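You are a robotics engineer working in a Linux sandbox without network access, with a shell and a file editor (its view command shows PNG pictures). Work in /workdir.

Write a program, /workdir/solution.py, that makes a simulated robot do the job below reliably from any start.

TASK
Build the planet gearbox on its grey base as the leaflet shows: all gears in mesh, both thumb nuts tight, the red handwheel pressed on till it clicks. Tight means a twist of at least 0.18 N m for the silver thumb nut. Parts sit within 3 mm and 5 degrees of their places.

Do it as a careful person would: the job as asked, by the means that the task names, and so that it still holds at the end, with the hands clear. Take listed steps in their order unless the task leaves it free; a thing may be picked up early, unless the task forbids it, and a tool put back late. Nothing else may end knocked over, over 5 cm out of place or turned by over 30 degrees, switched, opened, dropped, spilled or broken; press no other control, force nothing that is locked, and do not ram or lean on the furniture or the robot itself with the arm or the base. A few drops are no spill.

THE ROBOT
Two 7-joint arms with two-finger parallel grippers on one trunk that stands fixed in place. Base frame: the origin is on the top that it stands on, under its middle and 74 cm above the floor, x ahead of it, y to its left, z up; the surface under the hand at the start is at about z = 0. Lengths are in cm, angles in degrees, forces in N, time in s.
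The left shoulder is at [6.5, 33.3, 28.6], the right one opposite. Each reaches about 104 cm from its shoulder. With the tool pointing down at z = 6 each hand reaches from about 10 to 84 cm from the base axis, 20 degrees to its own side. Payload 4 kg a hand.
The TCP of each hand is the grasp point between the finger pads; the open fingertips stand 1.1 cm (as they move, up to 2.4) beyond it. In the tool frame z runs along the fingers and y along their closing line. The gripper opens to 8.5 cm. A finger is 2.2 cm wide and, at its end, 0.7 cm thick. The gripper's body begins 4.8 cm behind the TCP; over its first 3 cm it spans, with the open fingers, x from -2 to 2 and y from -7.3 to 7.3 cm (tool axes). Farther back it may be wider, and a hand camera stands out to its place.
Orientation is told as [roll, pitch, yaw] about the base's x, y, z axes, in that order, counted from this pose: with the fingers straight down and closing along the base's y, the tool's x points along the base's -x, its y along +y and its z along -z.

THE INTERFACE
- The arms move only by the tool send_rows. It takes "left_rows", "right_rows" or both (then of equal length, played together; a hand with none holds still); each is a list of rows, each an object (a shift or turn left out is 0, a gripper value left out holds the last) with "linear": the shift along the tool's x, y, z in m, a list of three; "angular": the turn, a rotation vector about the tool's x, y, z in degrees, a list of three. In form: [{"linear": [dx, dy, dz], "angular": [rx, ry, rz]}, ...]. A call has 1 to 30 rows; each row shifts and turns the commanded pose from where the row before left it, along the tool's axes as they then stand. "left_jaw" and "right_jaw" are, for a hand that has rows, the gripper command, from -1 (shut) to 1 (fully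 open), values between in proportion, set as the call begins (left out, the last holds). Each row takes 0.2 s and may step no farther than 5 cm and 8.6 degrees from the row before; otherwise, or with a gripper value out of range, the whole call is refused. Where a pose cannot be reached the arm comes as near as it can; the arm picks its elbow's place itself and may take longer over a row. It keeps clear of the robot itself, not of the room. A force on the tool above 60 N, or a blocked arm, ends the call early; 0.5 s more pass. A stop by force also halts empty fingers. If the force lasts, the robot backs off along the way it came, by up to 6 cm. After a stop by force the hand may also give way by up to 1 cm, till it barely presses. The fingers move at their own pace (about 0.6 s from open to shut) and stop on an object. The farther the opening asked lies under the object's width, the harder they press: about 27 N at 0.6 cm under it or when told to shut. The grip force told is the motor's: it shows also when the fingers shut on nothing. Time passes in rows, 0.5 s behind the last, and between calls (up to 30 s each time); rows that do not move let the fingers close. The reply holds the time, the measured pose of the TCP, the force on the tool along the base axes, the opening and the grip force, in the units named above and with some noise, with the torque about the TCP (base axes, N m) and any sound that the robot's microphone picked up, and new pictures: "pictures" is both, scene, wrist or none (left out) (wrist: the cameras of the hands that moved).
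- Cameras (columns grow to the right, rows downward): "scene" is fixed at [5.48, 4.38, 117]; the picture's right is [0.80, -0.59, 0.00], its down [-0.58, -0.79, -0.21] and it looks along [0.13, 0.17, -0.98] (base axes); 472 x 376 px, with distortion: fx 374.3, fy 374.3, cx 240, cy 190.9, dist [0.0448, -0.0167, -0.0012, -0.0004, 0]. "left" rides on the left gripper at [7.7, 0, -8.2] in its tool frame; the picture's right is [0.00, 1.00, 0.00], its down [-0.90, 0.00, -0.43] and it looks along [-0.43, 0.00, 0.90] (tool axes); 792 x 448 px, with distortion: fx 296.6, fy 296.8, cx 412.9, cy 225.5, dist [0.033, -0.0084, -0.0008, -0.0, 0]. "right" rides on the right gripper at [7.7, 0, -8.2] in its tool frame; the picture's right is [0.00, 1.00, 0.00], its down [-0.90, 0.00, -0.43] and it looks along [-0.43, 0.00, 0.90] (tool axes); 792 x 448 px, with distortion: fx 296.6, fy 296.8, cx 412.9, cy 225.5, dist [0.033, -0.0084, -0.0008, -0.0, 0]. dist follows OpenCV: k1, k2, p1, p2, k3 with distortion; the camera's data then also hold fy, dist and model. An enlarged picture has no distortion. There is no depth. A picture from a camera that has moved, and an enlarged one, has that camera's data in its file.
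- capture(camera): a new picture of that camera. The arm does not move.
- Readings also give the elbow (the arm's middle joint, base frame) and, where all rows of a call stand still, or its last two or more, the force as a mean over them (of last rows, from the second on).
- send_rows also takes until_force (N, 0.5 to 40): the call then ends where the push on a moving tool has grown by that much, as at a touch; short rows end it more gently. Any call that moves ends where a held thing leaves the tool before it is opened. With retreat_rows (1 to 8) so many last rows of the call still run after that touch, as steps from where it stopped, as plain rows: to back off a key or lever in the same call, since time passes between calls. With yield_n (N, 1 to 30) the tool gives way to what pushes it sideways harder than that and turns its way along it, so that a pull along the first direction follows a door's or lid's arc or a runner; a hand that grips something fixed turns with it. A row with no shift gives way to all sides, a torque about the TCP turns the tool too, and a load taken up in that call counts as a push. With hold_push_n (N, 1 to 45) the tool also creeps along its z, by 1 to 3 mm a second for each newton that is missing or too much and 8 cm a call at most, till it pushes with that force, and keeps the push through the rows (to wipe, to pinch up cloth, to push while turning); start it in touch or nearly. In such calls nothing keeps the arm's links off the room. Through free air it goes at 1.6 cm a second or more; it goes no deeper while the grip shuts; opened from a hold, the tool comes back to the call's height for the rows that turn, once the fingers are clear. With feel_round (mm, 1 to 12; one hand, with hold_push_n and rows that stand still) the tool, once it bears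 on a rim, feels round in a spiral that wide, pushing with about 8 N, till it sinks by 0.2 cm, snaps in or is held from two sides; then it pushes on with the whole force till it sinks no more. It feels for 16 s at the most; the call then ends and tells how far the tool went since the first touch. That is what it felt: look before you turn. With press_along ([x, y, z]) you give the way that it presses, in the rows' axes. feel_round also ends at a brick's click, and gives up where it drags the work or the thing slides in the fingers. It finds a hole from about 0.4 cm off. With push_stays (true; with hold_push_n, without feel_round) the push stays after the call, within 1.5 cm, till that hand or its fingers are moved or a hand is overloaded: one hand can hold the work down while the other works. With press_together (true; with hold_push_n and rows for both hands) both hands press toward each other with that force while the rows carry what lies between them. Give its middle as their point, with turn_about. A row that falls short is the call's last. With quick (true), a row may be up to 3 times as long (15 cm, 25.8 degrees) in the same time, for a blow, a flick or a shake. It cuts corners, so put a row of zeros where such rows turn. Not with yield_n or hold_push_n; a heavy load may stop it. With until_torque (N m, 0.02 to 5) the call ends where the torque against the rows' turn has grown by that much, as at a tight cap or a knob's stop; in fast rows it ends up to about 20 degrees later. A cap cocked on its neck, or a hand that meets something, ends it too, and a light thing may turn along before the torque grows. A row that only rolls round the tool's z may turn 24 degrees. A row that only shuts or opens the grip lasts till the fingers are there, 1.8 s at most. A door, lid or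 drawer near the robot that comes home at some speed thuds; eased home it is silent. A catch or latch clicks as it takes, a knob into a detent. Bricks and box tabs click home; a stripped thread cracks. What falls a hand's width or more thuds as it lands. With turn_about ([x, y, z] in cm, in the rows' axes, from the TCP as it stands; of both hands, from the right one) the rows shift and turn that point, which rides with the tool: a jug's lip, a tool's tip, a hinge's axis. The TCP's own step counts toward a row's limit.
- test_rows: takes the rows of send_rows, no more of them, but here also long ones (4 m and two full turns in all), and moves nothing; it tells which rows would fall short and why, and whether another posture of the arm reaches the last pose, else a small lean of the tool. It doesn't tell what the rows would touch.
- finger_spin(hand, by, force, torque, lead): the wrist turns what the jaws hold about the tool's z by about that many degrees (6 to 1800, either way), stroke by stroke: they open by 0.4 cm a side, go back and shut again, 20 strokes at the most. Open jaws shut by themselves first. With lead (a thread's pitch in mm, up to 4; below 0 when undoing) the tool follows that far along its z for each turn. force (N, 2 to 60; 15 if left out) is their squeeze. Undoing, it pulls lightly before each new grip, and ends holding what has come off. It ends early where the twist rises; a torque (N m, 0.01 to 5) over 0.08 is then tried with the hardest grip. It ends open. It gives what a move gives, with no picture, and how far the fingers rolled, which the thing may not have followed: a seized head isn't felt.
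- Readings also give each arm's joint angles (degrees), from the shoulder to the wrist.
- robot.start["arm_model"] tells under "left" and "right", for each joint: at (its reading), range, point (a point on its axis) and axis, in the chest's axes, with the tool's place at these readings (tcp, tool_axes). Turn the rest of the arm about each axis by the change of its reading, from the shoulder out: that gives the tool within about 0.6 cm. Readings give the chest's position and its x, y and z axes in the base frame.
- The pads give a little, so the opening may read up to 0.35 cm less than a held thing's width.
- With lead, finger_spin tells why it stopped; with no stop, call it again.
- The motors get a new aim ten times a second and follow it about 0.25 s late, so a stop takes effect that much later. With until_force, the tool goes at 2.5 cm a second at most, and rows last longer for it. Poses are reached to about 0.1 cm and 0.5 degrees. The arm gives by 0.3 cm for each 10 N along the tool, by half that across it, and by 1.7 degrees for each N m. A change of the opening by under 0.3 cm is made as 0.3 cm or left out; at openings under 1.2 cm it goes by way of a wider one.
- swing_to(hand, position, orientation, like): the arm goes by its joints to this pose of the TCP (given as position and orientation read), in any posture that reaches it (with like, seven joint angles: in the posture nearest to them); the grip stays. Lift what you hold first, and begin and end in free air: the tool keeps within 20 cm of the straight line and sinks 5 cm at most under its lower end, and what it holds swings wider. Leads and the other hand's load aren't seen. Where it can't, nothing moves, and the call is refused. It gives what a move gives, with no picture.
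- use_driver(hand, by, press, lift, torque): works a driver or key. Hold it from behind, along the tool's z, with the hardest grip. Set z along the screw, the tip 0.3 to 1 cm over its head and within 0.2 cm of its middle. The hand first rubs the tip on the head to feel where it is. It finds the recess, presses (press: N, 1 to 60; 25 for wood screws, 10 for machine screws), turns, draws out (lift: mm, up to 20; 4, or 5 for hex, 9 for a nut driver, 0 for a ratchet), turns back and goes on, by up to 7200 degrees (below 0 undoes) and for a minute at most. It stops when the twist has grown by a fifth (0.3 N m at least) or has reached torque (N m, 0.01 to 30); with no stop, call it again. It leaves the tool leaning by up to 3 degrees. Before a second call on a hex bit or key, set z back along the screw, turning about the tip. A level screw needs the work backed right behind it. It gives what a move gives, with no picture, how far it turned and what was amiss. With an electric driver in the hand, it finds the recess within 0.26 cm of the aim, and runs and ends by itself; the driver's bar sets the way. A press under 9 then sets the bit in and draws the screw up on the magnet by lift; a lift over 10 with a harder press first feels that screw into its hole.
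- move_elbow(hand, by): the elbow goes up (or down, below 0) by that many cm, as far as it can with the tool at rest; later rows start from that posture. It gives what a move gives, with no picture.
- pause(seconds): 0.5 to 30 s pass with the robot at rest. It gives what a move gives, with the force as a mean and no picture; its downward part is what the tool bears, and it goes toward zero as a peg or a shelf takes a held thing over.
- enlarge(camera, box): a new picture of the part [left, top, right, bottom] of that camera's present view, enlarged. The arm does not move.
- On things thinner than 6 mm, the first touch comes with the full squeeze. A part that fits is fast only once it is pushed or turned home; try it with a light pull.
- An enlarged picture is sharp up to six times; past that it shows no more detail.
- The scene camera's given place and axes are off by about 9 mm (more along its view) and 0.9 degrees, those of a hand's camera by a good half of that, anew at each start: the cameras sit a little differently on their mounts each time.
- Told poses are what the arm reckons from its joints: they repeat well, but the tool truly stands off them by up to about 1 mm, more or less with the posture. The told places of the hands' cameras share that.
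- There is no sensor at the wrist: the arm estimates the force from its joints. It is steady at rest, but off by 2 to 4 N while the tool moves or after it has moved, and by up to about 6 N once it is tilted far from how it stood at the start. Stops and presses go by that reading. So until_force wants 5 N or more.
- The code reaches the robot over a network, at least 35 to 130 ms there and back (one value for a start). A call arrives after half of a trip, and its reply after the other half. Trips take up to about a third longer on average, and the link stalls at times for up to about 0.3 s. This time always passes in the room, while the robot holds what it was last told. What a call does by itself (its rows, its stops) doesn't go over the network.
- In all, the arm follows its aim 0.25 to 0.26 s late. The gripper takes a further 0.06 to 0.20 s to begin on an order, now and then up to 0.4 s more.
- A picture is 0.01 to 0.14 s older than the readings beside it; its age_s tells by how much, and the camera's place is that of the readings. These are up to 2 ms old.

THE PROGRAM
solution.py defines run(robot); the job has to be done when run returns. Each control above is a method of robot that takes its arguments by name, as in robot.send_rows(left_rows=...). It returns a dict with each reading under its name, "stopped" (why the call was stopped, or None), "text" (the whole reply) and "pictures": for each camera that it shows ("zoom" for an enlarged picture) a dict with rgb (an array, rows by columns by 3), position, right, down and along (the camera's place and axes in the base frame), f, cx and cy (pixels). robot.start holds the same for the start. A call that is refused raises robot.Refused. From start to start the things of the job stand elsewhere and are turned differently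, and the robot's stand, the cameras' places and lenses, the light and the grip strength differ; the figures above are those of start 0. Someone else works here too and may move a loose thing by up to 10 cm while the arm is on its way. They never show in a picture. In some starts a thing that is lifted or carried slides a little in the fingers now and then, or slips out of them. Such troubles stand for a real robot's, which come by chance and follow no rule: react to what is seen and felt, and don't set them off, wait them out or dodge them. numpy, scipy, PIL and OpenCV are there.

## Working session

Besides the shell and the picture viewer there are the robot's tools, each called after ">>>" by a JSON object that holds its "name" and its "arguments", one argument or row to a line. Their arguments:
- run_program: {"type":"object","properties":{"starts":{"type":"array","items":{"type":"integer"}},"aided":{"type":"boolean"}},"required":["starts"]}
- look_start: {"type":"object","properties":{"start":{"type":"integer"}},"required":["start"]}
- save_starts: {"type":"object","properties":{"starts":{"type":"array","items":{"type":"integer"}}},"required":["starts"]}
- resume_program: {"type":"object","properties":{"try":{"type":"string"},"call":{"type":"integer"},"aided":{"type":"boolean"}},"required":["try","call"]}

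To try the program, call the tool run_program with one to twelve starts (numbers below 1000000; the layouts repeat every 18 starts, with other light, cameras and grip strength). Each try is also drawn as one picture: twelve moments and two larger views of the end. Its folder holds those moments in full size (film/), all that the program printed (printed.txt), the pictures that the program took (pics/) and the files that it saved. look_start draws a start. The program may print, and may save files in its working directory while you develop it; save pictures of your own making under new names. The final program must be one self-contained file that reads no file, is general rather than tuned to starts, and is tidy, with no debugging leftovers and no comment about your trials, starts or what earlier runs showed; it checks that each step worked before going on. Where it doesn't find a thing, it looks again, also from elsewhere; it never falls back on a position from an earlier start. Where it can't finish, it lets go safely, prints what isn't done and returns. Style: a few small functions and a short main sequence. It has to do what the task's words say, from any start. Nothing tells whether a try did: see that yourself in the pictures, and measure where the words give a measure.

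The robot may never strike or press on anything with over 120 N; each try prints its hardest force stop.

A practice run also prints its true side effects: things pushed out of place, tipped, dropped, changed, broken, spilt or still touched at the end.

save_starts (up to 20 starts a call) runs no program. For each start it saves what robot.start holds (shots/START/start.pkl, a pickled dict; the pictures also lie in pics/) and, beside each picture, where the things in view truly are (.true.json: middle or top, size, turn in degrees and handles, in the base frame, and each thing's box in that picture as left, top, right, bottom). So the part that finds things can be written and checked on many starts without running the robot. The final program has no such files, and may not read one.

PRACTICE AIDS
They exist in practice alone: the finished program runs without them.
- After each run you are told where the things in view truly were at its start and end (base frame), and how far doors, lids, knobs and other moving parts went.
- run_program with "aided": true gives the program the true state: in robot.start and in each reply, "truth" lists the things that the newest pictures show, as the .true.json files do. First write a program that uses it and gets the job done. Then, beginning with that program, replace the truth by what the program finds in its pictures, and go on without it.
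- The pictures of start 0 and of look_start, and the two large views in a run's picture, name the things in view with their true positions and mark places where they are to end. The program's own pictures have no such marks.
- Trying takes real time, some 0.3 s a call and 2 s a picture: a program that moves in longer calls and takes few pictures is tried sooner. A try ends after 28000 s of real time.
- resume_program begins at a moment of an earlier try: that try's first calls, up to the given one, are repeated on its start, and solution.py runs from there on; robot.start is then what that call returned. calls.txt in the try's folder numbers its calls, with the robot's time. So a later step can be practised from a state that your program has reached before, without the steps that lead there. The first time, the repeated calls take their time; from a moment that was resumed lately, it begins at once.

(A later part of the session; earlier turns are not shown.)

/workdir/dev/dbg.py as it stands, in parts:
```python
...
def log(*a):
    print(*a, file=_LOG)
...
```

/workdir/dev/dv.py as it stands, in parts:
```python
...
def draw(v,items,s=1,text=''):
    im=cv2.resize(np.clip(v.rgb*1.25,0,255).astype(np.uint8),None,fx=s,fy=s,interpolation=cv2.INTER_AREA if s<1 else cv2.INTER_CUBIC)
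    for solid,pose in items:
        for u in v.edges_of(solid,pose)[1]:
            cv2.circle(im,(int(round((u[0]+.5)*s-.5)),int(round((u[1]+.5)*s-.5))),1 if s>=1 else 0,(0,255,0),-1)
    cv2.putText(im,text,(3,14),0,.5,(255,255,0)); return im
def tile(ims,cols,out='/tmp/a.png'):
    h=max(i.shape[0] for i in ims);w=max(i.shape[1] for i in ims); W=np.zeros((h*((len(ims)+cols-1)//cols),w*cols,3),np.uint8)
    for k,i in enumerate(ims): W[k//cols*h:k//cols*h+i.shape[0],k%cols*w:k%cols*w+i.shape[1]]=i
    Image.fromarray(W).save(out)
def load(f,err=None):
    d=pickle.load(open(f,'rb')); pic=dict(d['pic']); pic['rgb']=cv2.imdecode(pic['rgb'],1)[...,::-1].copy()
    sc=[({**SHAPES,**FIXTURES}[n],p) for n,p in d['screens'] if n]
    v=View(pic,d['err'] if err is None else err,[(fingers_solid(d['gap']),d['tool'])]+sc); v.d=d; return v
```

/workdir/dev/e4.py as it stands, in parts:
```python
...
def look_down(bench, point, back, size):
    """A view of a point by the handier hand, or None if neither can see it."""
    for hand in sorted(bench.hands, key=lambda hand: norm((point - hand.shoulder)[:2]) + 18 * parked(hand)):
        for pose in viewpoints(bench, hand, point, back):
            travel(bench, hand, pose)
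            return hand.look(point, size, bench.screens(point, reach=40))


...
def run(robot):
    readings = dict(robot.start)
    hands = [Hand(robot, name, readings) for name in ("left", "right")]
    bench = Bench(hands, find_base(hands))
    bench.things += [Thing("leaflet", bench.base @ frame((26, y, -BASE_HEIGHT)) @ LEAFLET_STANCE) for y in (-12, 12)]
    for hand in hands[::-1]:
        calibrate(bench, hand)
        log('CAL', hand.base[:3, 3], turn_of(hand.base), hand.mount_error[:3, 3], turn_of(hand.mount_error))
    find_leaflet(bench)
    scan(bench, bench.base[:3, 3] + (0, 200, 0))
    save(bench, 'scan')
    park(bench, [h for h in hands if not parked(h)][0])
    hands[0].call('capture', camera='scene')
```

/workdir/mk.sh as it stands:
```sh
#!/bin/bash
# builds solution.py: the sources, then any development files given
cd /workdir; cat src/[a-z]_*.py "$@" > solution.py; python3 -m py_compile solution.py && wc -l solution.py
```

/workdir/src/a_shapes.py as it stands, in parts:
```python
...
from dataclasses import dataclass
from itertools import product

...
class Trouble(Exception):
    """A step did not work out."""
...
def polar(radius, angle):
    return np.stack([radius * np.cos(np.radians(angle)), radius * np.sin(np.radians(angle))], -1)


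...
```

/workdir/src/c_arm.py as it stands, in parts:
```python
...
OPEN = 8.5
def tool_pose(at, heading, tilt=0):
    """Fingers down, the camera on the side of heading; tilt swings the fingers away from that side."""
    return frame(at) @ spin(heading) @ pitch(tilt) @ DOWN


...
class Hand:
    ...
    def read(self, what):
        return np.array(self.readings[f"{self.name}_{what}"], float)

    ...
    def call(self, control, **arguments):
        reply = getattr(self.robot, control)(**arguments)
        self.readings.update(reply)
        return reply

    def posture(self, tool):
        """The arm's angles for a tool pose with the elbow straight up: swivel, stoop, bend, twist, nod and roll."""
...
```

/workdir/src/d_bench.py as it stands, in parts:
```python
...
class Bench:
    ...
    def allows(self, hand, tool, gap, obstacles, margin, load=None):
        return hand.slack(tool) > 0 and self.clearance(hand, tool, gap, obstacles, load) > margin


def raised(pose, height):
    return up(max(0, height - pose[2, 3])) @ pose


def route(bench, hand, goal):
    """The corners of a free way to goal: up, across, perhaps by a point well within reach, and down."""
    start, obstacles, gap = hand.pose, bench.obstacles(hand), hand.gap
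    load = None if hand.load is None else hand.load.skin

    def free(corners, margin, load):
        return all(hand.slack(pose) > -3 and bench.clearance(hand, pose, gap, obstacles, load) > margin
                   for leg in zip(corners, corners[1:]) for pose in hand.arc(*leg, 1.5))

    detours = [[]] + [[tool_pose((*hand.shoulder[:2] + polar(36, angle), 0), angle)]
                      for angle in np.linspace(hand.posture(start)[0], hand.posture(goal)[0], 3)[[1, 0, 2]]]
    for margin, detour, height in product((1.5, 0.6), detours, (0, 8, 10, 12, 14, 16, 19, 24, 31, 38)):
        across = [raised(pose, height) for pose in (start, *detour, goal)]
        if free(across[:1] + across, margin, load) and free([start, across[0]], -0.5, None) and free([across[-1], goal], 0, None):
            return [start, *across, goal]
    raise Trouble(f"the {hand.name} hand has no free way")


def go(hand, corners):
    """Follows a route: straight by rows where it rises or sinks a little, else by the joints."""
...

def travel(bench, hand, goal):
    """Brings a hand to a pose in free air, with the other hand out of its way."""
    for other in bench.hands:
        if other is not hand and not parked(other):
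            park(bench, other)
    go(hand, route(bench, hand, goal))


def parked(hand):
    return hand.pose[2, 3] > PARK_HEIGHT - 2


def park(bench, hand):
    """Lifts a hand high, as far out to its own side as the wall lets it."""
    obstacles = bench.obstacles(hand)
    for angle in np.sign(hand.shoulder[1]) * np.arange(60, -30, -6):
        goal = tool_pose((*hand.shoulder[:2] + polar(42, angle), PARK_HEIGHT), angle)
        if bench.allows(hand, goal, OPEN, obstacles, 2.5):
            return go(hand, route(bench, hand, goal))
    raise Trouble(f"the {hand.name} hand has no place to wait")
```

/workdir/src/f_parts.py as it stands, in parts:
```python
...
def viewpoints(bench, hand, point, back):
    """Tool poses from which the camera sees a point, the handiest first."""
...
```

>>> {"name": "run_program", "arguments": {
  "starts": [11,0]
}}

```text
start 11: the program ran to its end; ended at 257 s after 139 calls; force stops 0; side effects: none; picture: runs/015_start11/film.png
truly, at the start (base frame, cm): blue planet gear middle [20.1, 1.3, 1.2], turned -114.0 degrees; steel axle middle [48.5, -10.6, 2.3], turned 85.0 degrees; steel axle middle [23.3, -27.4, 2.3], turned 128.0 degrees; blue planet gear middle [43.8, -9.3, 1.2], turned 75.0 degrees; orange sun gear middle [14.3, -60.8, 3.3], turned 171.0 degrees; plywood ring gear middle [34.1, 5.8, 0.7], turned 108.0 degrees; clear bridge plate middle [63.1, -49.2, 0.5], turned 86.0 degrees; black spacer middle [44.9, -24.8, 1.3], turned 3.0 degrees; black spacer middle [40.0, -63.5, 1.3], turned -90.0 degrees; brass collar bush middle [52.8, -56.9, 0.9], turned -55.0 degrees; silver thumb nut middle [23.4, -35.3, 0.9], turned 133.0 degrees; silver thumb nut middle [40.6, -39.8, 0.9], turned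 4.0 degrees; red handwheel middle [25.2, -57.0, 1.2], turned 24.0 degrees; gearbox leaflet middle [62.3, -14.1, 13.3], turned -87.0 degrees; axle holder middle [34.3, -43.0, 0.8], turned -90.0 degrees
truly, at the end (base frame, cm): steel axle middle [13.0, -16.2, 2.3], turned -180.0 degrees; blue planet gear middle [20.1, 1.3, 1.2], turned -114.0 degrees; steel axle middle [48.5, -10.6, 2.3], turned 85.0 degrees; steel axle middle [23.3, -27.4, 2.3], turned 128.0 degrees; blue planet gear middle [43.8, -9.3, 1.2], turned 75.0 degrees; orange sun gear middle [14.3, -60.8, 3.3], turned 171.0 degrees; plywood ring gear middle [34.1, 5.8, 0.7], turned 108.0 degrees; clear bridge plate middle [63.1, -49.2, 0.5], turned 86.0 degrees; black spacer middle [44.9, -24.8, 1.3], turned 3.0 degrees; black spacer middle [40.0, -63.5, 1.3], turned -90.0 degrees; brass collar bush middle [52.8, -56.9, 0.9], turned -55.0 degrees; silver thumb nut middle [23.4, -35.3, 0.9], turned 133.0 degrees; silver thumb nut middle [40.6, -39.8, 0.9], turned 4.0 degrees; red handwheel middle [25.2, -57.0, 1.2], turned 24.0 degrees

start 0: the program crashed; ended at 193 s after 98 calls; force stops 0; side effects: none; picture: runs/015_start0/film.png
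truly, at the start (base frame, cm): steel axle middle [50.5, -24.2, 2.3], turned -122.0 degrees; steel axle middle [16.9, -3.7, 2.3], turned 143.0 degrees; blue planet gear middle [14.6, 63.3, 1.2], turned 115.0 degrees; steel axle middle [37.7, 2.1, 2.3], turned -12.0 degrees; blue planet gear middle [47.5, 57.0, 1.2], turned -158.0 degrees; orange sun gear middle [48.6, 14.8, 1.8], turned 64.0 degrees; plywood ring gear middle [30.8, 47.0, 0.7], turned -118.0 degrees; clear bridge plate middle [44.5, -4.4, 0.5], turned -91.0 degrees; black spacer middle [23.7, 0.3, 1.3], turned -69.0 degrees; black spacer middle [28.0, 8.6, 1.3], turned -17.0 degrees; brass collar bush middle [11.7, -10.6, 0.9], turned 116.0 degrees; silver thumb nut middle [18.6, -11.6, 0.9], turned -174.0 degrees; silver thumb nut middle [22.1, 9.5, 0.9], turned 99.0 degrees; red handwheel middle [34.4, -21.8, 1.2], turned -24.0 degrees; gearbox leaflet middle [60.9, 21.4, 13.3], turned -87.0 degrees; axle holder middle [34.3, -3.0, 0.8], turned -90.0 degrees
truly, at the end (base frame, cm): steel axle middle [50.5, -24.2, 2.3], turned -122.0 degrees; blue planet gear middle [13.4, 47.6, 1.2], turned 89.0 degrees; steel axle middle [16.9, -3.7, 2.3], turned 143.0 degrees; steel axle middle [37.7, 2.1, 2.3], turned -12.0 degrees; blue planet gear middle [47.5, 57.0, 1.2], turned -158.0 degrees; orange sun gear middle [48.6, 14.8, 1.8], turned 64.0 degrees; plywood ring gear middle [30.8, 47.0, 0.7], turned -118.0 degrees; clear bridge plate middle [44.5, -4.4, 0.5], turned -91.0 degrees; black spacer middle [23.7, 0.3, 1.3], turned -69.0 degrees; black spacer middle [28.0, 8.6, 1.3], turned -17.0 degrees; brass collar bush middle [11.7, -10.6, 0.9], turned 116.0 degrees; silver thumb nut middle [18.6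, -11.6, 0.9], turned -174.0 degrees; silver thumb nut middle [22.1, 9.5, 0.9], turned 99.0 degrees; red handwheel middle [34.4, -21.8, 1.2], turned -24.0 degrees; gearbox leaflet middle [60.9, 21.4, 13.3], turned -87.0 degrees; axle holder middle [34.3, -3.0, 0.8], turned -90.0 degrees
Traceback (most recent call last):
  File "solution.py", line 996, in run
    scan(bench, bench.base[:3, 3] + (0, 200, 0))
    ~~~~^^^^^^^^^^^^^^^^^^^^^^^^^^^^^^^^^^^^^^^^
  File "solution.py", line 981, in scan
    view = look_down(bench, spots[norm(spots - spots[first], axis=1) < 22].mean(0), 28, 32)
  File "solution.py", line 970, in look_down
    travel(bench, hand, pose)
    ~~~~~~^^^^^^^^^^^^^^^^^^^
  File "solution.py", line 589, in travel
    go(hand, route(bench, hand, goal))
             ~~~~~^^^^^^^^^^^^^^^^^^^
  File "solution.py", line 571, in route
    raise Trouble(f"the {hand.name} hand has no free way")
<run_path>.Trouble: the left hand has no free way
```

```bash
cd /workdir; grep -e SCAN -e LEAF -e CAL -e look runs/015_start11/log.txt | grep -v calibrate| cut -c1-120 | paste - - ;  tail -12 runs/015_start0/log.txt | cut -c1-170; grep LEAF runs/015_start0/log.txt; cd dev; python3 - <<'EOF'
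from dv import *
fs=sorted(glob.glob('/workdir/runs/015_start11/v*.pkl'))[13:]
tile([draw(load(f),[],0.5,f[-8:]) for f in fs],3)
EOF
```

```text
  look v001 left find_base [30.   12.36  0.  ] 42	CAL [ 34.13 -17.65   1.6 ] [ 0.01 -0.01 -0.5 ] [-0.01 -0.58  0.21] [-0.18 -0.03 -0.13]
CAL [ 34.19 -17.52   1.6 ] [ 0.04 -0.03  0.06] [ 0.22  0.32 -2.11] [ 0.26 -0.5   0.17]	  look v014 left find_leaflet [ 58.69 -17.5    9.01] 55
LEAFLET [ 62.13 -13.73   0.01] 3.004852718765011 0.462312	  look v015 left look_down [34.15 30.11  0.03] 32
SCAN 449 [34.14 38.48  0.04] False	  look v016 left look_down [ 2.65 26.2   0.02] 32
SCAN 378 [ 2.14 38.45  0.02] False	  look v017 left look_down [67.01 26.51  0.05] 32
SCAN 358 [70.14 38.51  0.06] False	  look v018 left look_down [12.16 20.46  0.02] 32
SCAN 333 [ 6.14 34.45  0.02] False	  look v019 left look_down [33.5   7.37  0.02] 32
SCAN 313 [30.16 18.47  0.02] False	  look v020 left look_down [46.75 -4.37  0.01] 32
SCAN 261 [50.17  6.49  0.02] False	  look v021 right look_down [  4.76 -12.41  -0.01] 32
SCAN 241 [ 2.17  2.45 -0.  ] False	  look v022 right look_down [ 23.27 -32.24  -0.02] 32
SCAN 220 [ 22.2  -21.53  -0.01] False	  look v023 right look_down [ 52.06 -33.2   -0.01] 32
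SCAN 162 [ 50.2  -21.51   0.  ] False	  look v024 right look_down [  4.5  -40.12  -0.03] 32
SCAN 131 [  6.2  -25.55  -0.02] False	  look v025 right look_down [ 46.13 -60.67  -0.03] 32
SCAN 102 [ 46.23 -49.51  -0.02] False	  look v026 right look_down [  7.21 -64.17  -0.05] 32
SCAN 50 [  2.23 -53.55  -0.05] False	  look v027 right look_down [ 65.77 -65.49  -0.02] 32
SCAN 20 [ 70.23 -53.49  -0.01] False	
    #87 182.0 l swing0  [19.26, 36.55, 26.32] [-0.1, -20.0, 160.0] F [1.4, -0.7, -0.1] g 8.51 0.0 j [-3, -6, -2, 124, 7, 80, 18]  
  look v019 left look_down [10.25 39.8  -0.  ] 32
SCAN 276 [10.25 50.58 -0.01] False
    #90 184.6 l swing0  [32.12, 40.24, 26.28] [1.1, -6.9, 165.9] F [1.6, -1.0, -0.3] g 8.51 0.0 j [-9, 3, 5, 113, 2, 71, 27]  
    #91 185.9 l swing0  [44.83, 44.13, 26.27] [1.0, 6.5, 172.7] F [-0.8, 0.5, -0.7] g 8.51 0.1 j [-18, 12, 2, 102, -5, 61, 29]  
    #92 187.4 l swing0  [57.48, 48.22, 26.25] [0.0, 20.1, -180.0] F [0.5, 1.9, 0.6] g 8.51 0.2 j [-21, 21, 0, 93, -10, 48, 26]  
  look v020 left look_down [67.05 48.18 -0.05] 32
SCAN 247 [66.25 50.58 -0.05] False
    #95 190.1 l swing0  [45.85, 37.19, 27.17] [0.9, 10.4, 169.5] F [1.4, 1.0, -0.9] g 8.51 0.0 j [-13, 8, -4, 105, -5, 57, 22]  
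    #96 191.5 l swing0  [32.32, 30.96, 28.03] [-0.3, 0.3, 160.1] F [0.0, -0.2, 0.2] g 8.51 0.1 j [3, -4, -1, 116, 0, 68, 16]  
  look v021 left look_down [32.36 31.   -0.02] 32
SCAN 242 [30.25 38.58 -0.02] False
LEAFLET [61.19 21.09 -0.03] 3.093706780809999 0.60047024
```

View /tmp/a.png

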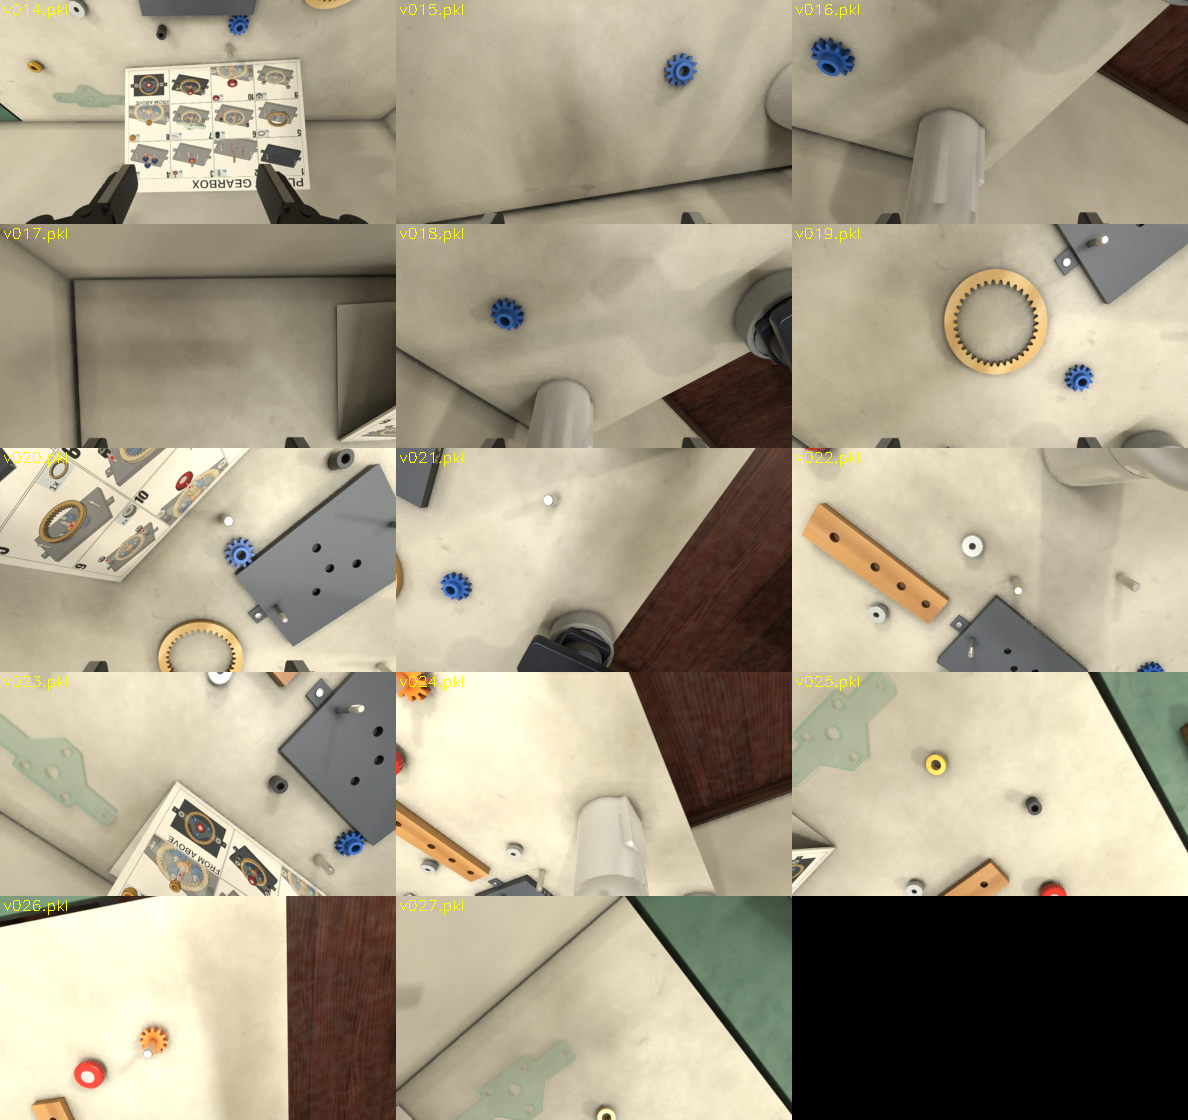

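```bash
cd /workdir && python3 - <<'EOF'
s=open('src/d_bench.py').read()
a=s.index('    detours = [[]]');b=s.index('def go(')
s=s[:a]+'''    level = max(start[2, 3], goal[2, 3])
    detours = [[]] + [[tool_pose((*hand.shoulder[:2] + polar(38, angle), level), angle)]
                      for angle in np.linspace(hand.posture(start)[0], hand.posture(goal)[0], 3)[[1, 0, 2]]]
    for margin, detour, height in product((1.5, 0.6), detours, (0, 8, 10, 12, 14, 16, 19, 24, 31, 38)):
        across = [raised(pose, height) for pose in (start, *detour, goal)]
        if free(across[:1] + across, margin, load) and free([start, across[0]], -0.5, None) and free([across[-1], goal], 0, None):
            return [start, *across, goal]
    log('NOROUTE', hand.name, start[:3, 3], hand.posture(start), goal[:3, 3], hand.posture(goal))
    return None


'''+s[b:]
a=s.index('def travel(');b=s.index('def parked(')
s=s[:a]+'''def visit(bench, hand, poses):
    """Brings a hand to the first of the poses that it has a way to, with the other hand parked; False if there is none."""
    for pose in islice(poses, 8):
        if route(bench, hand, pose):
            for other in bench.hands:
                if other is not hand and not parked(other):
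                    park(bench, other)
            corners = route(bench, hand, pose)
            if corners:
                go(hand, corners)
                return True
    return False


def travel(bench, hand, goal):
    if not visit(bench, hand, [goal]):
        raise Trouble(f"the {hand.name} hand has no free way")


'''+s[b:]
s=s.replace('''        if bench.allows(hand, goal, OPEN, obstacles, 2.5):
            return go(hand, route(bench, hand, goal))''','''        corners = bench.allows(hand, goal, OPEN, obstacles, 2.5) and route(bench, hand, goal)
        if corners:
            return go(hand, corners)''')
open('src/d_bench.py','w').write(s)
s=open('src/a_shapes.py').read()
s=s.replace("from itertools import product","from itertools import islice, product")
open('src/a_shapes.py','w').write(s)
s=open('dev/e4.py').read()
s=s.replace('''        for pose in viewpoints(bench, hand, point, back):
            travel(bench, hand, pose)
''','''        if visit(bench, hand, viewpoints(bench, hand, point, back)):
''')
s=s.replace('''    park(bench, [h for h in hands if not parked(h)][0])
    hands[0].call('capture', camera='scene')
''','')
open('dev/e4.py','w').write(s)
EOF
./mk.sh dev/dbg.py dev/state.py dev/e4.py
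```

```text
1010 solution.py
```

>>> {"name": "run_program", "arguments": {
  "starts": [0,5,7,8,12,14]
}}

```text
start 0: the program ran to its end; ended at 265 s after 148 calls; force stops 0; side effects: none; picture: runs/016_start0/film.png
truly, at the start (base frame, cm): steel axle middle [50.5, -24.2, 2.3], turned -122.0 degrees; steel axle middle [16.9, -3.7, 2.3], turned 143.0 degrees; blue planet gear middle [14.6, 63.3, 1.2], turned 115.0 degrees; steel axle middle [37.7, 2.1, 2.3], turned -12.0 degrees; blue planet gear middle [47.5, 57.0, 1.2], turned -158.0 degrees; orange sun gear middle [48.6, 14.8, 1.8], turned 64.0 degrees; plywood ring gear middle [30.8, 47.0, 0.7], turned -118.0 degrees; clear bridge plate middle [44.5, -4.4, 0.5], turned -91.0 degrees; black spacer middle [23.7, 0.3, 1.3], turned -69.0 degrees; black spacer middle [28.0, 8.6, 1.3], turned -17.0 degrees; brass collar bush middle [11.7, -10.6, 0.9], turned 116.0 degrees; silver thumb nut middle [18.6, -11.6, 0.9], turned -174.0 degrees; silver thumb nut middle [22.1, 9.5, 0.9], turned 99.0 degrees; red handwheel middle [34.4, -21.8, 1.2], turned -24.0 degrees; gearbox leaflet middle [60.9, 21.4, 13.3], turned -87.0 degrees; axle holder middle [34.3, -3.0, 0.8], turned -90.0 degrees
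truly, at the end (base frame, cm): steel axle middle [50.5, -24.2, 2.3], turned -122.0 degrees; blue planet gear middle [13.4, 47.6, 1.2], turned 89.0 degrees; steel axle middle [16.9, -3.7, 2.3], turned 143.0 degrees; steel axle middle [37.7, 2.1, 2.3], turned -12.0 degrees; blue planet gear middle [47.5, 57.0, 1.2], turned -158.0 degrees; orange sun gear middle [48.8, 15.0, 1.6], turned 58.0 degrees; plywood ring gear middle [30.8, 47.0, 0.7], turned -118.0 degrees; clear bridge plate middle [44.5, -4.4, 0.5], turned -91.0 degrees; black spacer middle [23.7, 0.3, 1.3], turned -69.0 degrees; black spacer middle [28.0, 8.6, 1.3], turned -17.0 degrees; brass collar bush middle [11.7, -10.6, 0.9], turned 116.0 degrees; silver thumb nut middle [18.6, -11.6, 0.9], turned -174.0 degrees; silver thumb nut middle [22.1, 9.5, 0.9], turned 99.0 degrees; red handwheel middle [34.4, -21.8, 1.2], turned -24.0 degrees; red strap clamp middle [10.8, -52.6, 0.5], turned -85.0 degrees; red strap clamp middle [16.4, -52.6, 0.5], turned -93.0 degrees

start 5: the program ran to its end; ended at 231 s after 140 calls; force stops 0; side effects: none; picture: runs/016_start5/film.png
truly, at the start (base frame, cm): steel axle middle [21.1, -19.3, 2.3], turned 10.0 degrees; blue planet gear middle [40.1, 5.5, 1.2], turned 42.0 degrees; steel axle middle [25.0, -64.8, 2.3], turned 42.0 degrees; blue planet gear middle [39.2, 26.0, 1.2], turned -123.0 degrees; orange sun gear middle [35.0, -25.9, 2.9], turned -127.0 degrees; plywood ring gear middle [27.1, 7.9, 0.7], turned -99.0 degrees; clear bridge plate middle [39.1, -38.0, 0.5], turned -90.0 degrees; black spacer middle [46.5, -43.8, 1.3], turned 16.0 degrees; brass collar bush middle [17.1, -49.6, 0.9], turned 127.0 degrees;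 silver thumb nut middle [49.6, -34.3, 0.9], turned -128.0 degrees; silver thumb nut middle [40.7, -19.8, 0.9], turned 36.0 degrees; red handwheel middle [13.5, -57.1, 1.2], turned -164.0 degrees; gearbox leaflet middle [55.9, -4.4, 13.3], turned -95.0 degrees; axle holder middle [29.3, -38.0, 0.8], turned -90.0 degrees
truly, at the end (base frame, cm): steel axle middle [21.1, -19.3, 2.3], turned 10.0 degrees; blue planet gear middle [40.1, 5.5, 1.2], turned 42.0 degrees; steel axle middle [25.0, -64.8, 2.3], turned 42.0 degrees; blue planet gear middle [39.2, 26.0, 1.2], turned -123.0 degrees; orange sun gear middle [35.0, -25.9, 2.9], turned -127.0 degrees; plywood ring gear middle [27.1, 7.9, 0.7], turned -99.0 degrees; clear bridge plate middle [39.1, -38.0, 0.5], turned -90.0 degrees; black spacer middle [46.5, -43.8, 1.3], turned 16.0 degrees; brass collar bush middle [17.1, -49.6, 0.9], turned 127.0 degrees; silver thumb nut middle [49.6, -34.3, 0.9], turned -128.0 degrees; silver thumb nut middle [40.7, -19.8, 0.9], turned 36.0 degrees; red handwheel middle [13.5, -57.1, 1.2], turned -164.0 degrees; black heel post middle [28.7, -86.5, 2.6], turned -90.0 degrees; axle holder middle [29.3, -38.0, 0.8], turned -90.0 degrees

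start 7: the program ran to its end; ended at 282 s after 144 calls; force stops 0; side effects: none; picture: runs/016_start7/film.png
truly, at the start (base frame, cm): steel axle middle [65.4, -15.1, 2.3], turned 8.0 degrees; steel axle middle [28.0, -4.3, 0.6], turned -108.0 degrees; blue planet gear middle [47.0, 27.2, 1.2], turned 14.0 degrees; steel axle middle [23.0, -17.6, 2.3], turned -113.0 degrees; blue planet gear middle [28.0, 54.7, 1.2], turned 178.0 degrees; orange sun gear middle [26.1, -7.6, 3.3], turned 104.0 degrees; plywood ring gear middle [30.3, 36.4, 0.7], turned 35.0 degrees; clear bridge plate middle [44.1, -14.6, 0.5], turned -86.0 degrees; black spacer middle [46.4, 18.8, 1.3], turned -138.0 degrees; black spacer middle [18.4, 17.5, 1.3], turned 83.0 degrees; brass collar bush middle [46.5, -29.0, 0.9], turned -68.0 degrees; silver thumb nut middle [48.8, 12.9, 0.9], turned 23.0 degrees; silver thumb nut middle [28.1, -28.9, 0.9], turned -121.0 degrees; red handwheel middle [13.1, -26.2, 1.2], turned 89.0 degrees; axle holder middle [34.7, -14.4, 0.8], turned -89.0 degrees; gearbox leaflet middle [62.6, 10.7, 13.3], turned -88.0 degrees
truly, at the end (base frame, cm): steel axle middle [65.4, -15.1, 2.3], turned 8.0 degrees; blue planet gear middle [47.0, 27.2, 1.2], turned 14.0 degrees; steel axle middle [23.0, -17.6, 2.3], turned -113.0 degrees; blue planet gear middle [28.0, 54.7, 1.2], turned 178.0 degrees; orange sun gear middle [26.1, -7.6, 3.3], turned 104.0 degrees; plywood ring gear middle [30.3, 36.4, 0.7], turned 35.0 degrees; clear bridge plate middle [44.1, -14.6, 0.5], turned -86.0 degrees; black spacer middle [46.4, 18.8, 1.3], turned -138.0 degrees; black spacer middle [18.4, 17.5, 1.3], turned 83.0 degrees; brass collar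 bush middle [46.5, -29.0, 0.9], turned -68.0 degrees; silver thumb nut middle [48.8, 12.9, 0.9], turned 23.0 degrees; silver thumb nut middle [28.1, -28.9, 0.9], turned -121.0 degrees; red handwheel middle [13.1, -26.2, 1.2], turned 89.0 degrees; black heel post middle [33.7, -56.5, 2.6], turned -90.0 degrees; black heel post middle [33.7, -61.5, 2.6], turned -90.0 degrees; dowel pin middle [28.9, -56.5, 2.3], turned -90.0 degrees

start 8: the program ran to its end; ended at 334 s after 139 calls; force stops 0; side effects: none; picture: runs/016_start8/film.png
truly, at the start (base frame, cm): steel axle middle [23.8, -36.5, 2.3], turned 135.0 degrees; steel axle middle [29.9, -7.1, 1.7], turned -64.0 degrees; blue planet gear middle [30.5, 50.5, 1.2], turned 168.0 degrees; steel axle middle [21.2, -8.4, 2.3], turned -12.0 degrees; blue planet gear middle [43.1, 43.2, 1.2], turned -57.0 degrees; orange sun gear middle [6.8, -16.6, 3.3], turned 129.0 degrees; plywood ring gear middle [33.7, 28.8, 0.7], turned 42.0 degrees; clear bridge plate middle [37.9, -21.4, 0.5], turned -86.0 degrees; black spacer middle [40.5, 1.4, 1.3], turned 118.0 degrees; black spacer middle [47.8, -15.4, 1.3], turned 126.0 degrees; brass collar bush middle [5.9, -23.1, 0.9], turned -111.0 degrees; silver thumb nut middle [15.6, -17.1, 0.9], turned 159.0 degrees; silver thumb nut middle [9.9, -3.7, 0.9], turned -67.0 degrees; red handwheel middle [30.9, -42.0, 1.2], turned 34.0 degrees; gearbox leaflet middle [56.3, 12.3, 13.3], turned -89.0 degrees; axle holder middle [29.3, -18.0, 0.8], turned -90.0 degrees
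truly, at the end (base frame, cm): steel axle middle [23.8, -36.5, 2.3], turned 135.0 degrees; steel axle middle [29.9, -7.1, 1.7], turned -64.0 degrees; blue planet gear middle [30.5, 50.5, 1.2], turned 168.0 degrees; steel axle middle [21.2, -8.4, 2.3], turned -12.0 degrees; blue planet gear middle [43.1, 43.2, 1.2], turned -57.0 degrees; orange sun gear middle [6.8, -16.6, 3.3], turned 129.0 degrees; plywood ring gear middle [33.7, 28.8, 0.7], turned 42.0 degrees; clear bridge plate middle [37.9, -21.4, 0.5], turned -86.0 degrees; black spacer middle [40.5, 1.4, 1.3], turned 118.0 degrees; black spacer middle [47.8, -15.4, 1.3], turned 126.0 degrees; brass collar bush middle [5.9, -23.1, 0.9], turned -111.0 degrees; silver thumb nut middle [15.6, -17.1, 0.9], turned 159.0 degrees; silver thumb nut middle [9.9, -3.7, 0.9], turned -67.0 degrees; red handwheel middle [30.9, -42.0, 1.2], turned 34.0 degrees; black heel post middle [28.7, -61.5, 2.6], turned -90.0 degrees; black heel post middle [28.7, -66.5, 2.6], turned -90.0 degrees

start 12: the program ran to its end; ended at 219 s after 124 calls; force stops 0; side effects: none; picture: runs/016_start12/film.png
truly, at the start (base frame, cm): steel axle middle [27.4, -20.9, 2.3], turned -133.0 degrees; blue planet gear middle [47.2, 35.9, 1.2], turned 114.0 degrees; blue planet gear middle [57.7, 24.2, 1.2], turned -136.0 degrees; steel axle middle [22.6, -14.2, 2.3], turned 81.0 degrees; blue planet gear middle [46.6, 12.7, 1.2], turned 12.0 degrees; orange sun gear middle [39.2, -27.6, 2.9], turned 96.0 degrees; plywood ring gear middle [21.0, 14.3, 0.7], turned 143.0 degrees; clear bridge plate middle [44.1, -33.0, 0.5], turned -90.0 degrees; black spacer middle [45.4, -5.8, 1.3], turned -142.0 degrees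; black spacer middle [21.9, -49.4, 1.3], turned -69.0 degrees; brass collar bush middle [26.4, -43.3, 0.9], turned -10.0 degrees; silver thumb nut middle [55.8, -38.9, 0.9], turned -59.0 degrees; silver thumb nut middle [27.0, -24.9, 0.9], turned 84.0 degrees; red handwheel middle [28.7, -55.5, 1.2], turned 31.0 degrees; axle holder middle [34.3, -33.0, 0.8], turned -90.0 degrees; gearbox leaflet middle [62.4, -9.1, 13.3], turned -92.0 degrees
truly, at the end (base frame, cm): steel axle middle [27.4, -20.9, 2.3], turned -133.0 degrees; blue planet gear middle [47.2, 35.9, 1.2], turned 114.0 degrees; blue planet gear middle [57.7, 24.2, 1.2], turned -136.0 degrees; steel axle middle [22.6, -14.2, 2.3], turned 81.0 degrees; blue planet gear middle [46.6, 12.7, 1.2], turned 12.0 degrees; orange sun gear middle [39.2, -27.6, 2.9], turned 96.0 degrees; plywood ring gear middle [21.0, 14.3, 0.7], turned 143.0 degrees; clear bridge plate middle [44.1, -33.0, 0.5], turned -90.0 degrees; black spacer middle [45.4, -5.8, 1.3], turned -142.0 degrees; black spacer middle [21.9, -49.4, 1.3], turned -69.0 degrees; brass collar bush middle [26.4, -43.3, 0.9], turned -10.0 degrees; silver thumb nut middle [55.8, -38.9, 0.9], turned -59.0 degrees; silver thumb nut middle [27.0, -24.9, 0.9], turned 84.0 degrees; red handwheel middle [28.7, -55.5, 1.2], turned 31.0 degrees

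start 14: the program ran to its end; ended at 245 s after 140 calls; force stops 0; side effects: none; picture: runs/016_start14/film.png
truly, at the start (base frame, cm): steel axle middle [9.9, -13.5, 2.3], turned -74.0 degrees; blue planet gear middle [52.0, 40.5, 1.2], turned -74.0 degrees; steel axle middle [26.3, -40.0, 2.3], turned 52.0 degrees; blue planet gear middle [22.9, 46.8, 1.2], turned 108.0 degrees; steel axle middle [26.1, -0.8, 2.3], turned -14.0 degrees; blue planet gear middle [30.8, 22.9, 1.2], turned 27.0 degrees; orange sun gear middle [43.0, -32.8, 1.9], turned 0.0 degrees; plywood ring gear middle [12.7, 15.1, 0.7], turned -47.0 degrees; clear bridge plate middle [46.3, -25.7, 0.5], turned -83.0 degrees; black spacer middle [18.4, -7.2, 1.3], turned 1.0 degrees; black spacer middle [17.6, -24.9, 1.3], turned 0.0 degrees; brass collar bush middle [41.7, -10.0, 0.9], turned -125.0 degrees; silver thumb nut middle [24.8, -30.2, 0.9], turned -81.0 degrees; silver thumb nut middle [18.9, 1.4, 0.9], turned 162.0 degrees; red handwheel middle [37.2, -49.3, 1.2], turned 149.0 degrees; gearbox leaflet middle [58.3, 10.5, 13.3], turned -95.0 degrees
truly, at the end (base frame, cm): steel axle middle [9.9, -13.5, 2.3], turned -74.0 degrees; blue planet gear middle [52.0, 40.5, 1.2], turned -74.0 degrees; steel axle middle [26.3, -40.0, 2.3], turned 52.0 degrees; blue planet gear middle [22.9, 46.8, 1.2], turned 108.0 degrees; steel axle middle [26.1, -0.8, 2.3], turned -14.0 degrees; blue planet gear middle [30.8, 22.9, 1.2], turned 27.0 degrees; orange sun gear middle [43.0, -32.8, 1.9], turned 0.0 degrees; plywood ring gear middle [12.7, 15.1, 0.7], turned -47.0 degrees; clear bridge plate middle [46.3, -25.7, 0.5], turned -83.0 degrees; black spacer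 middle [18.4, -7.2, 1.3], turned 1.0 degrees; brass collar bush middle [41.7, -10.0, 0.9], turned -125.0 degrees; silver thumb nut middle [24.8, -30.2, 0.9], turned -81.0 degrees; silver thumb nut middle [18.9, 1.4, 0.9], turned 162.0 degrees; red handwheel middle [37.2, -49.3, 1.2], turned 149.0 degrees; red strap clamp middle [10.8, -72.6, 0.5], turned -85.0 degrees; red strap clamp middle [16.4, -72.6, 0.5], turned -93.0 degrees
```

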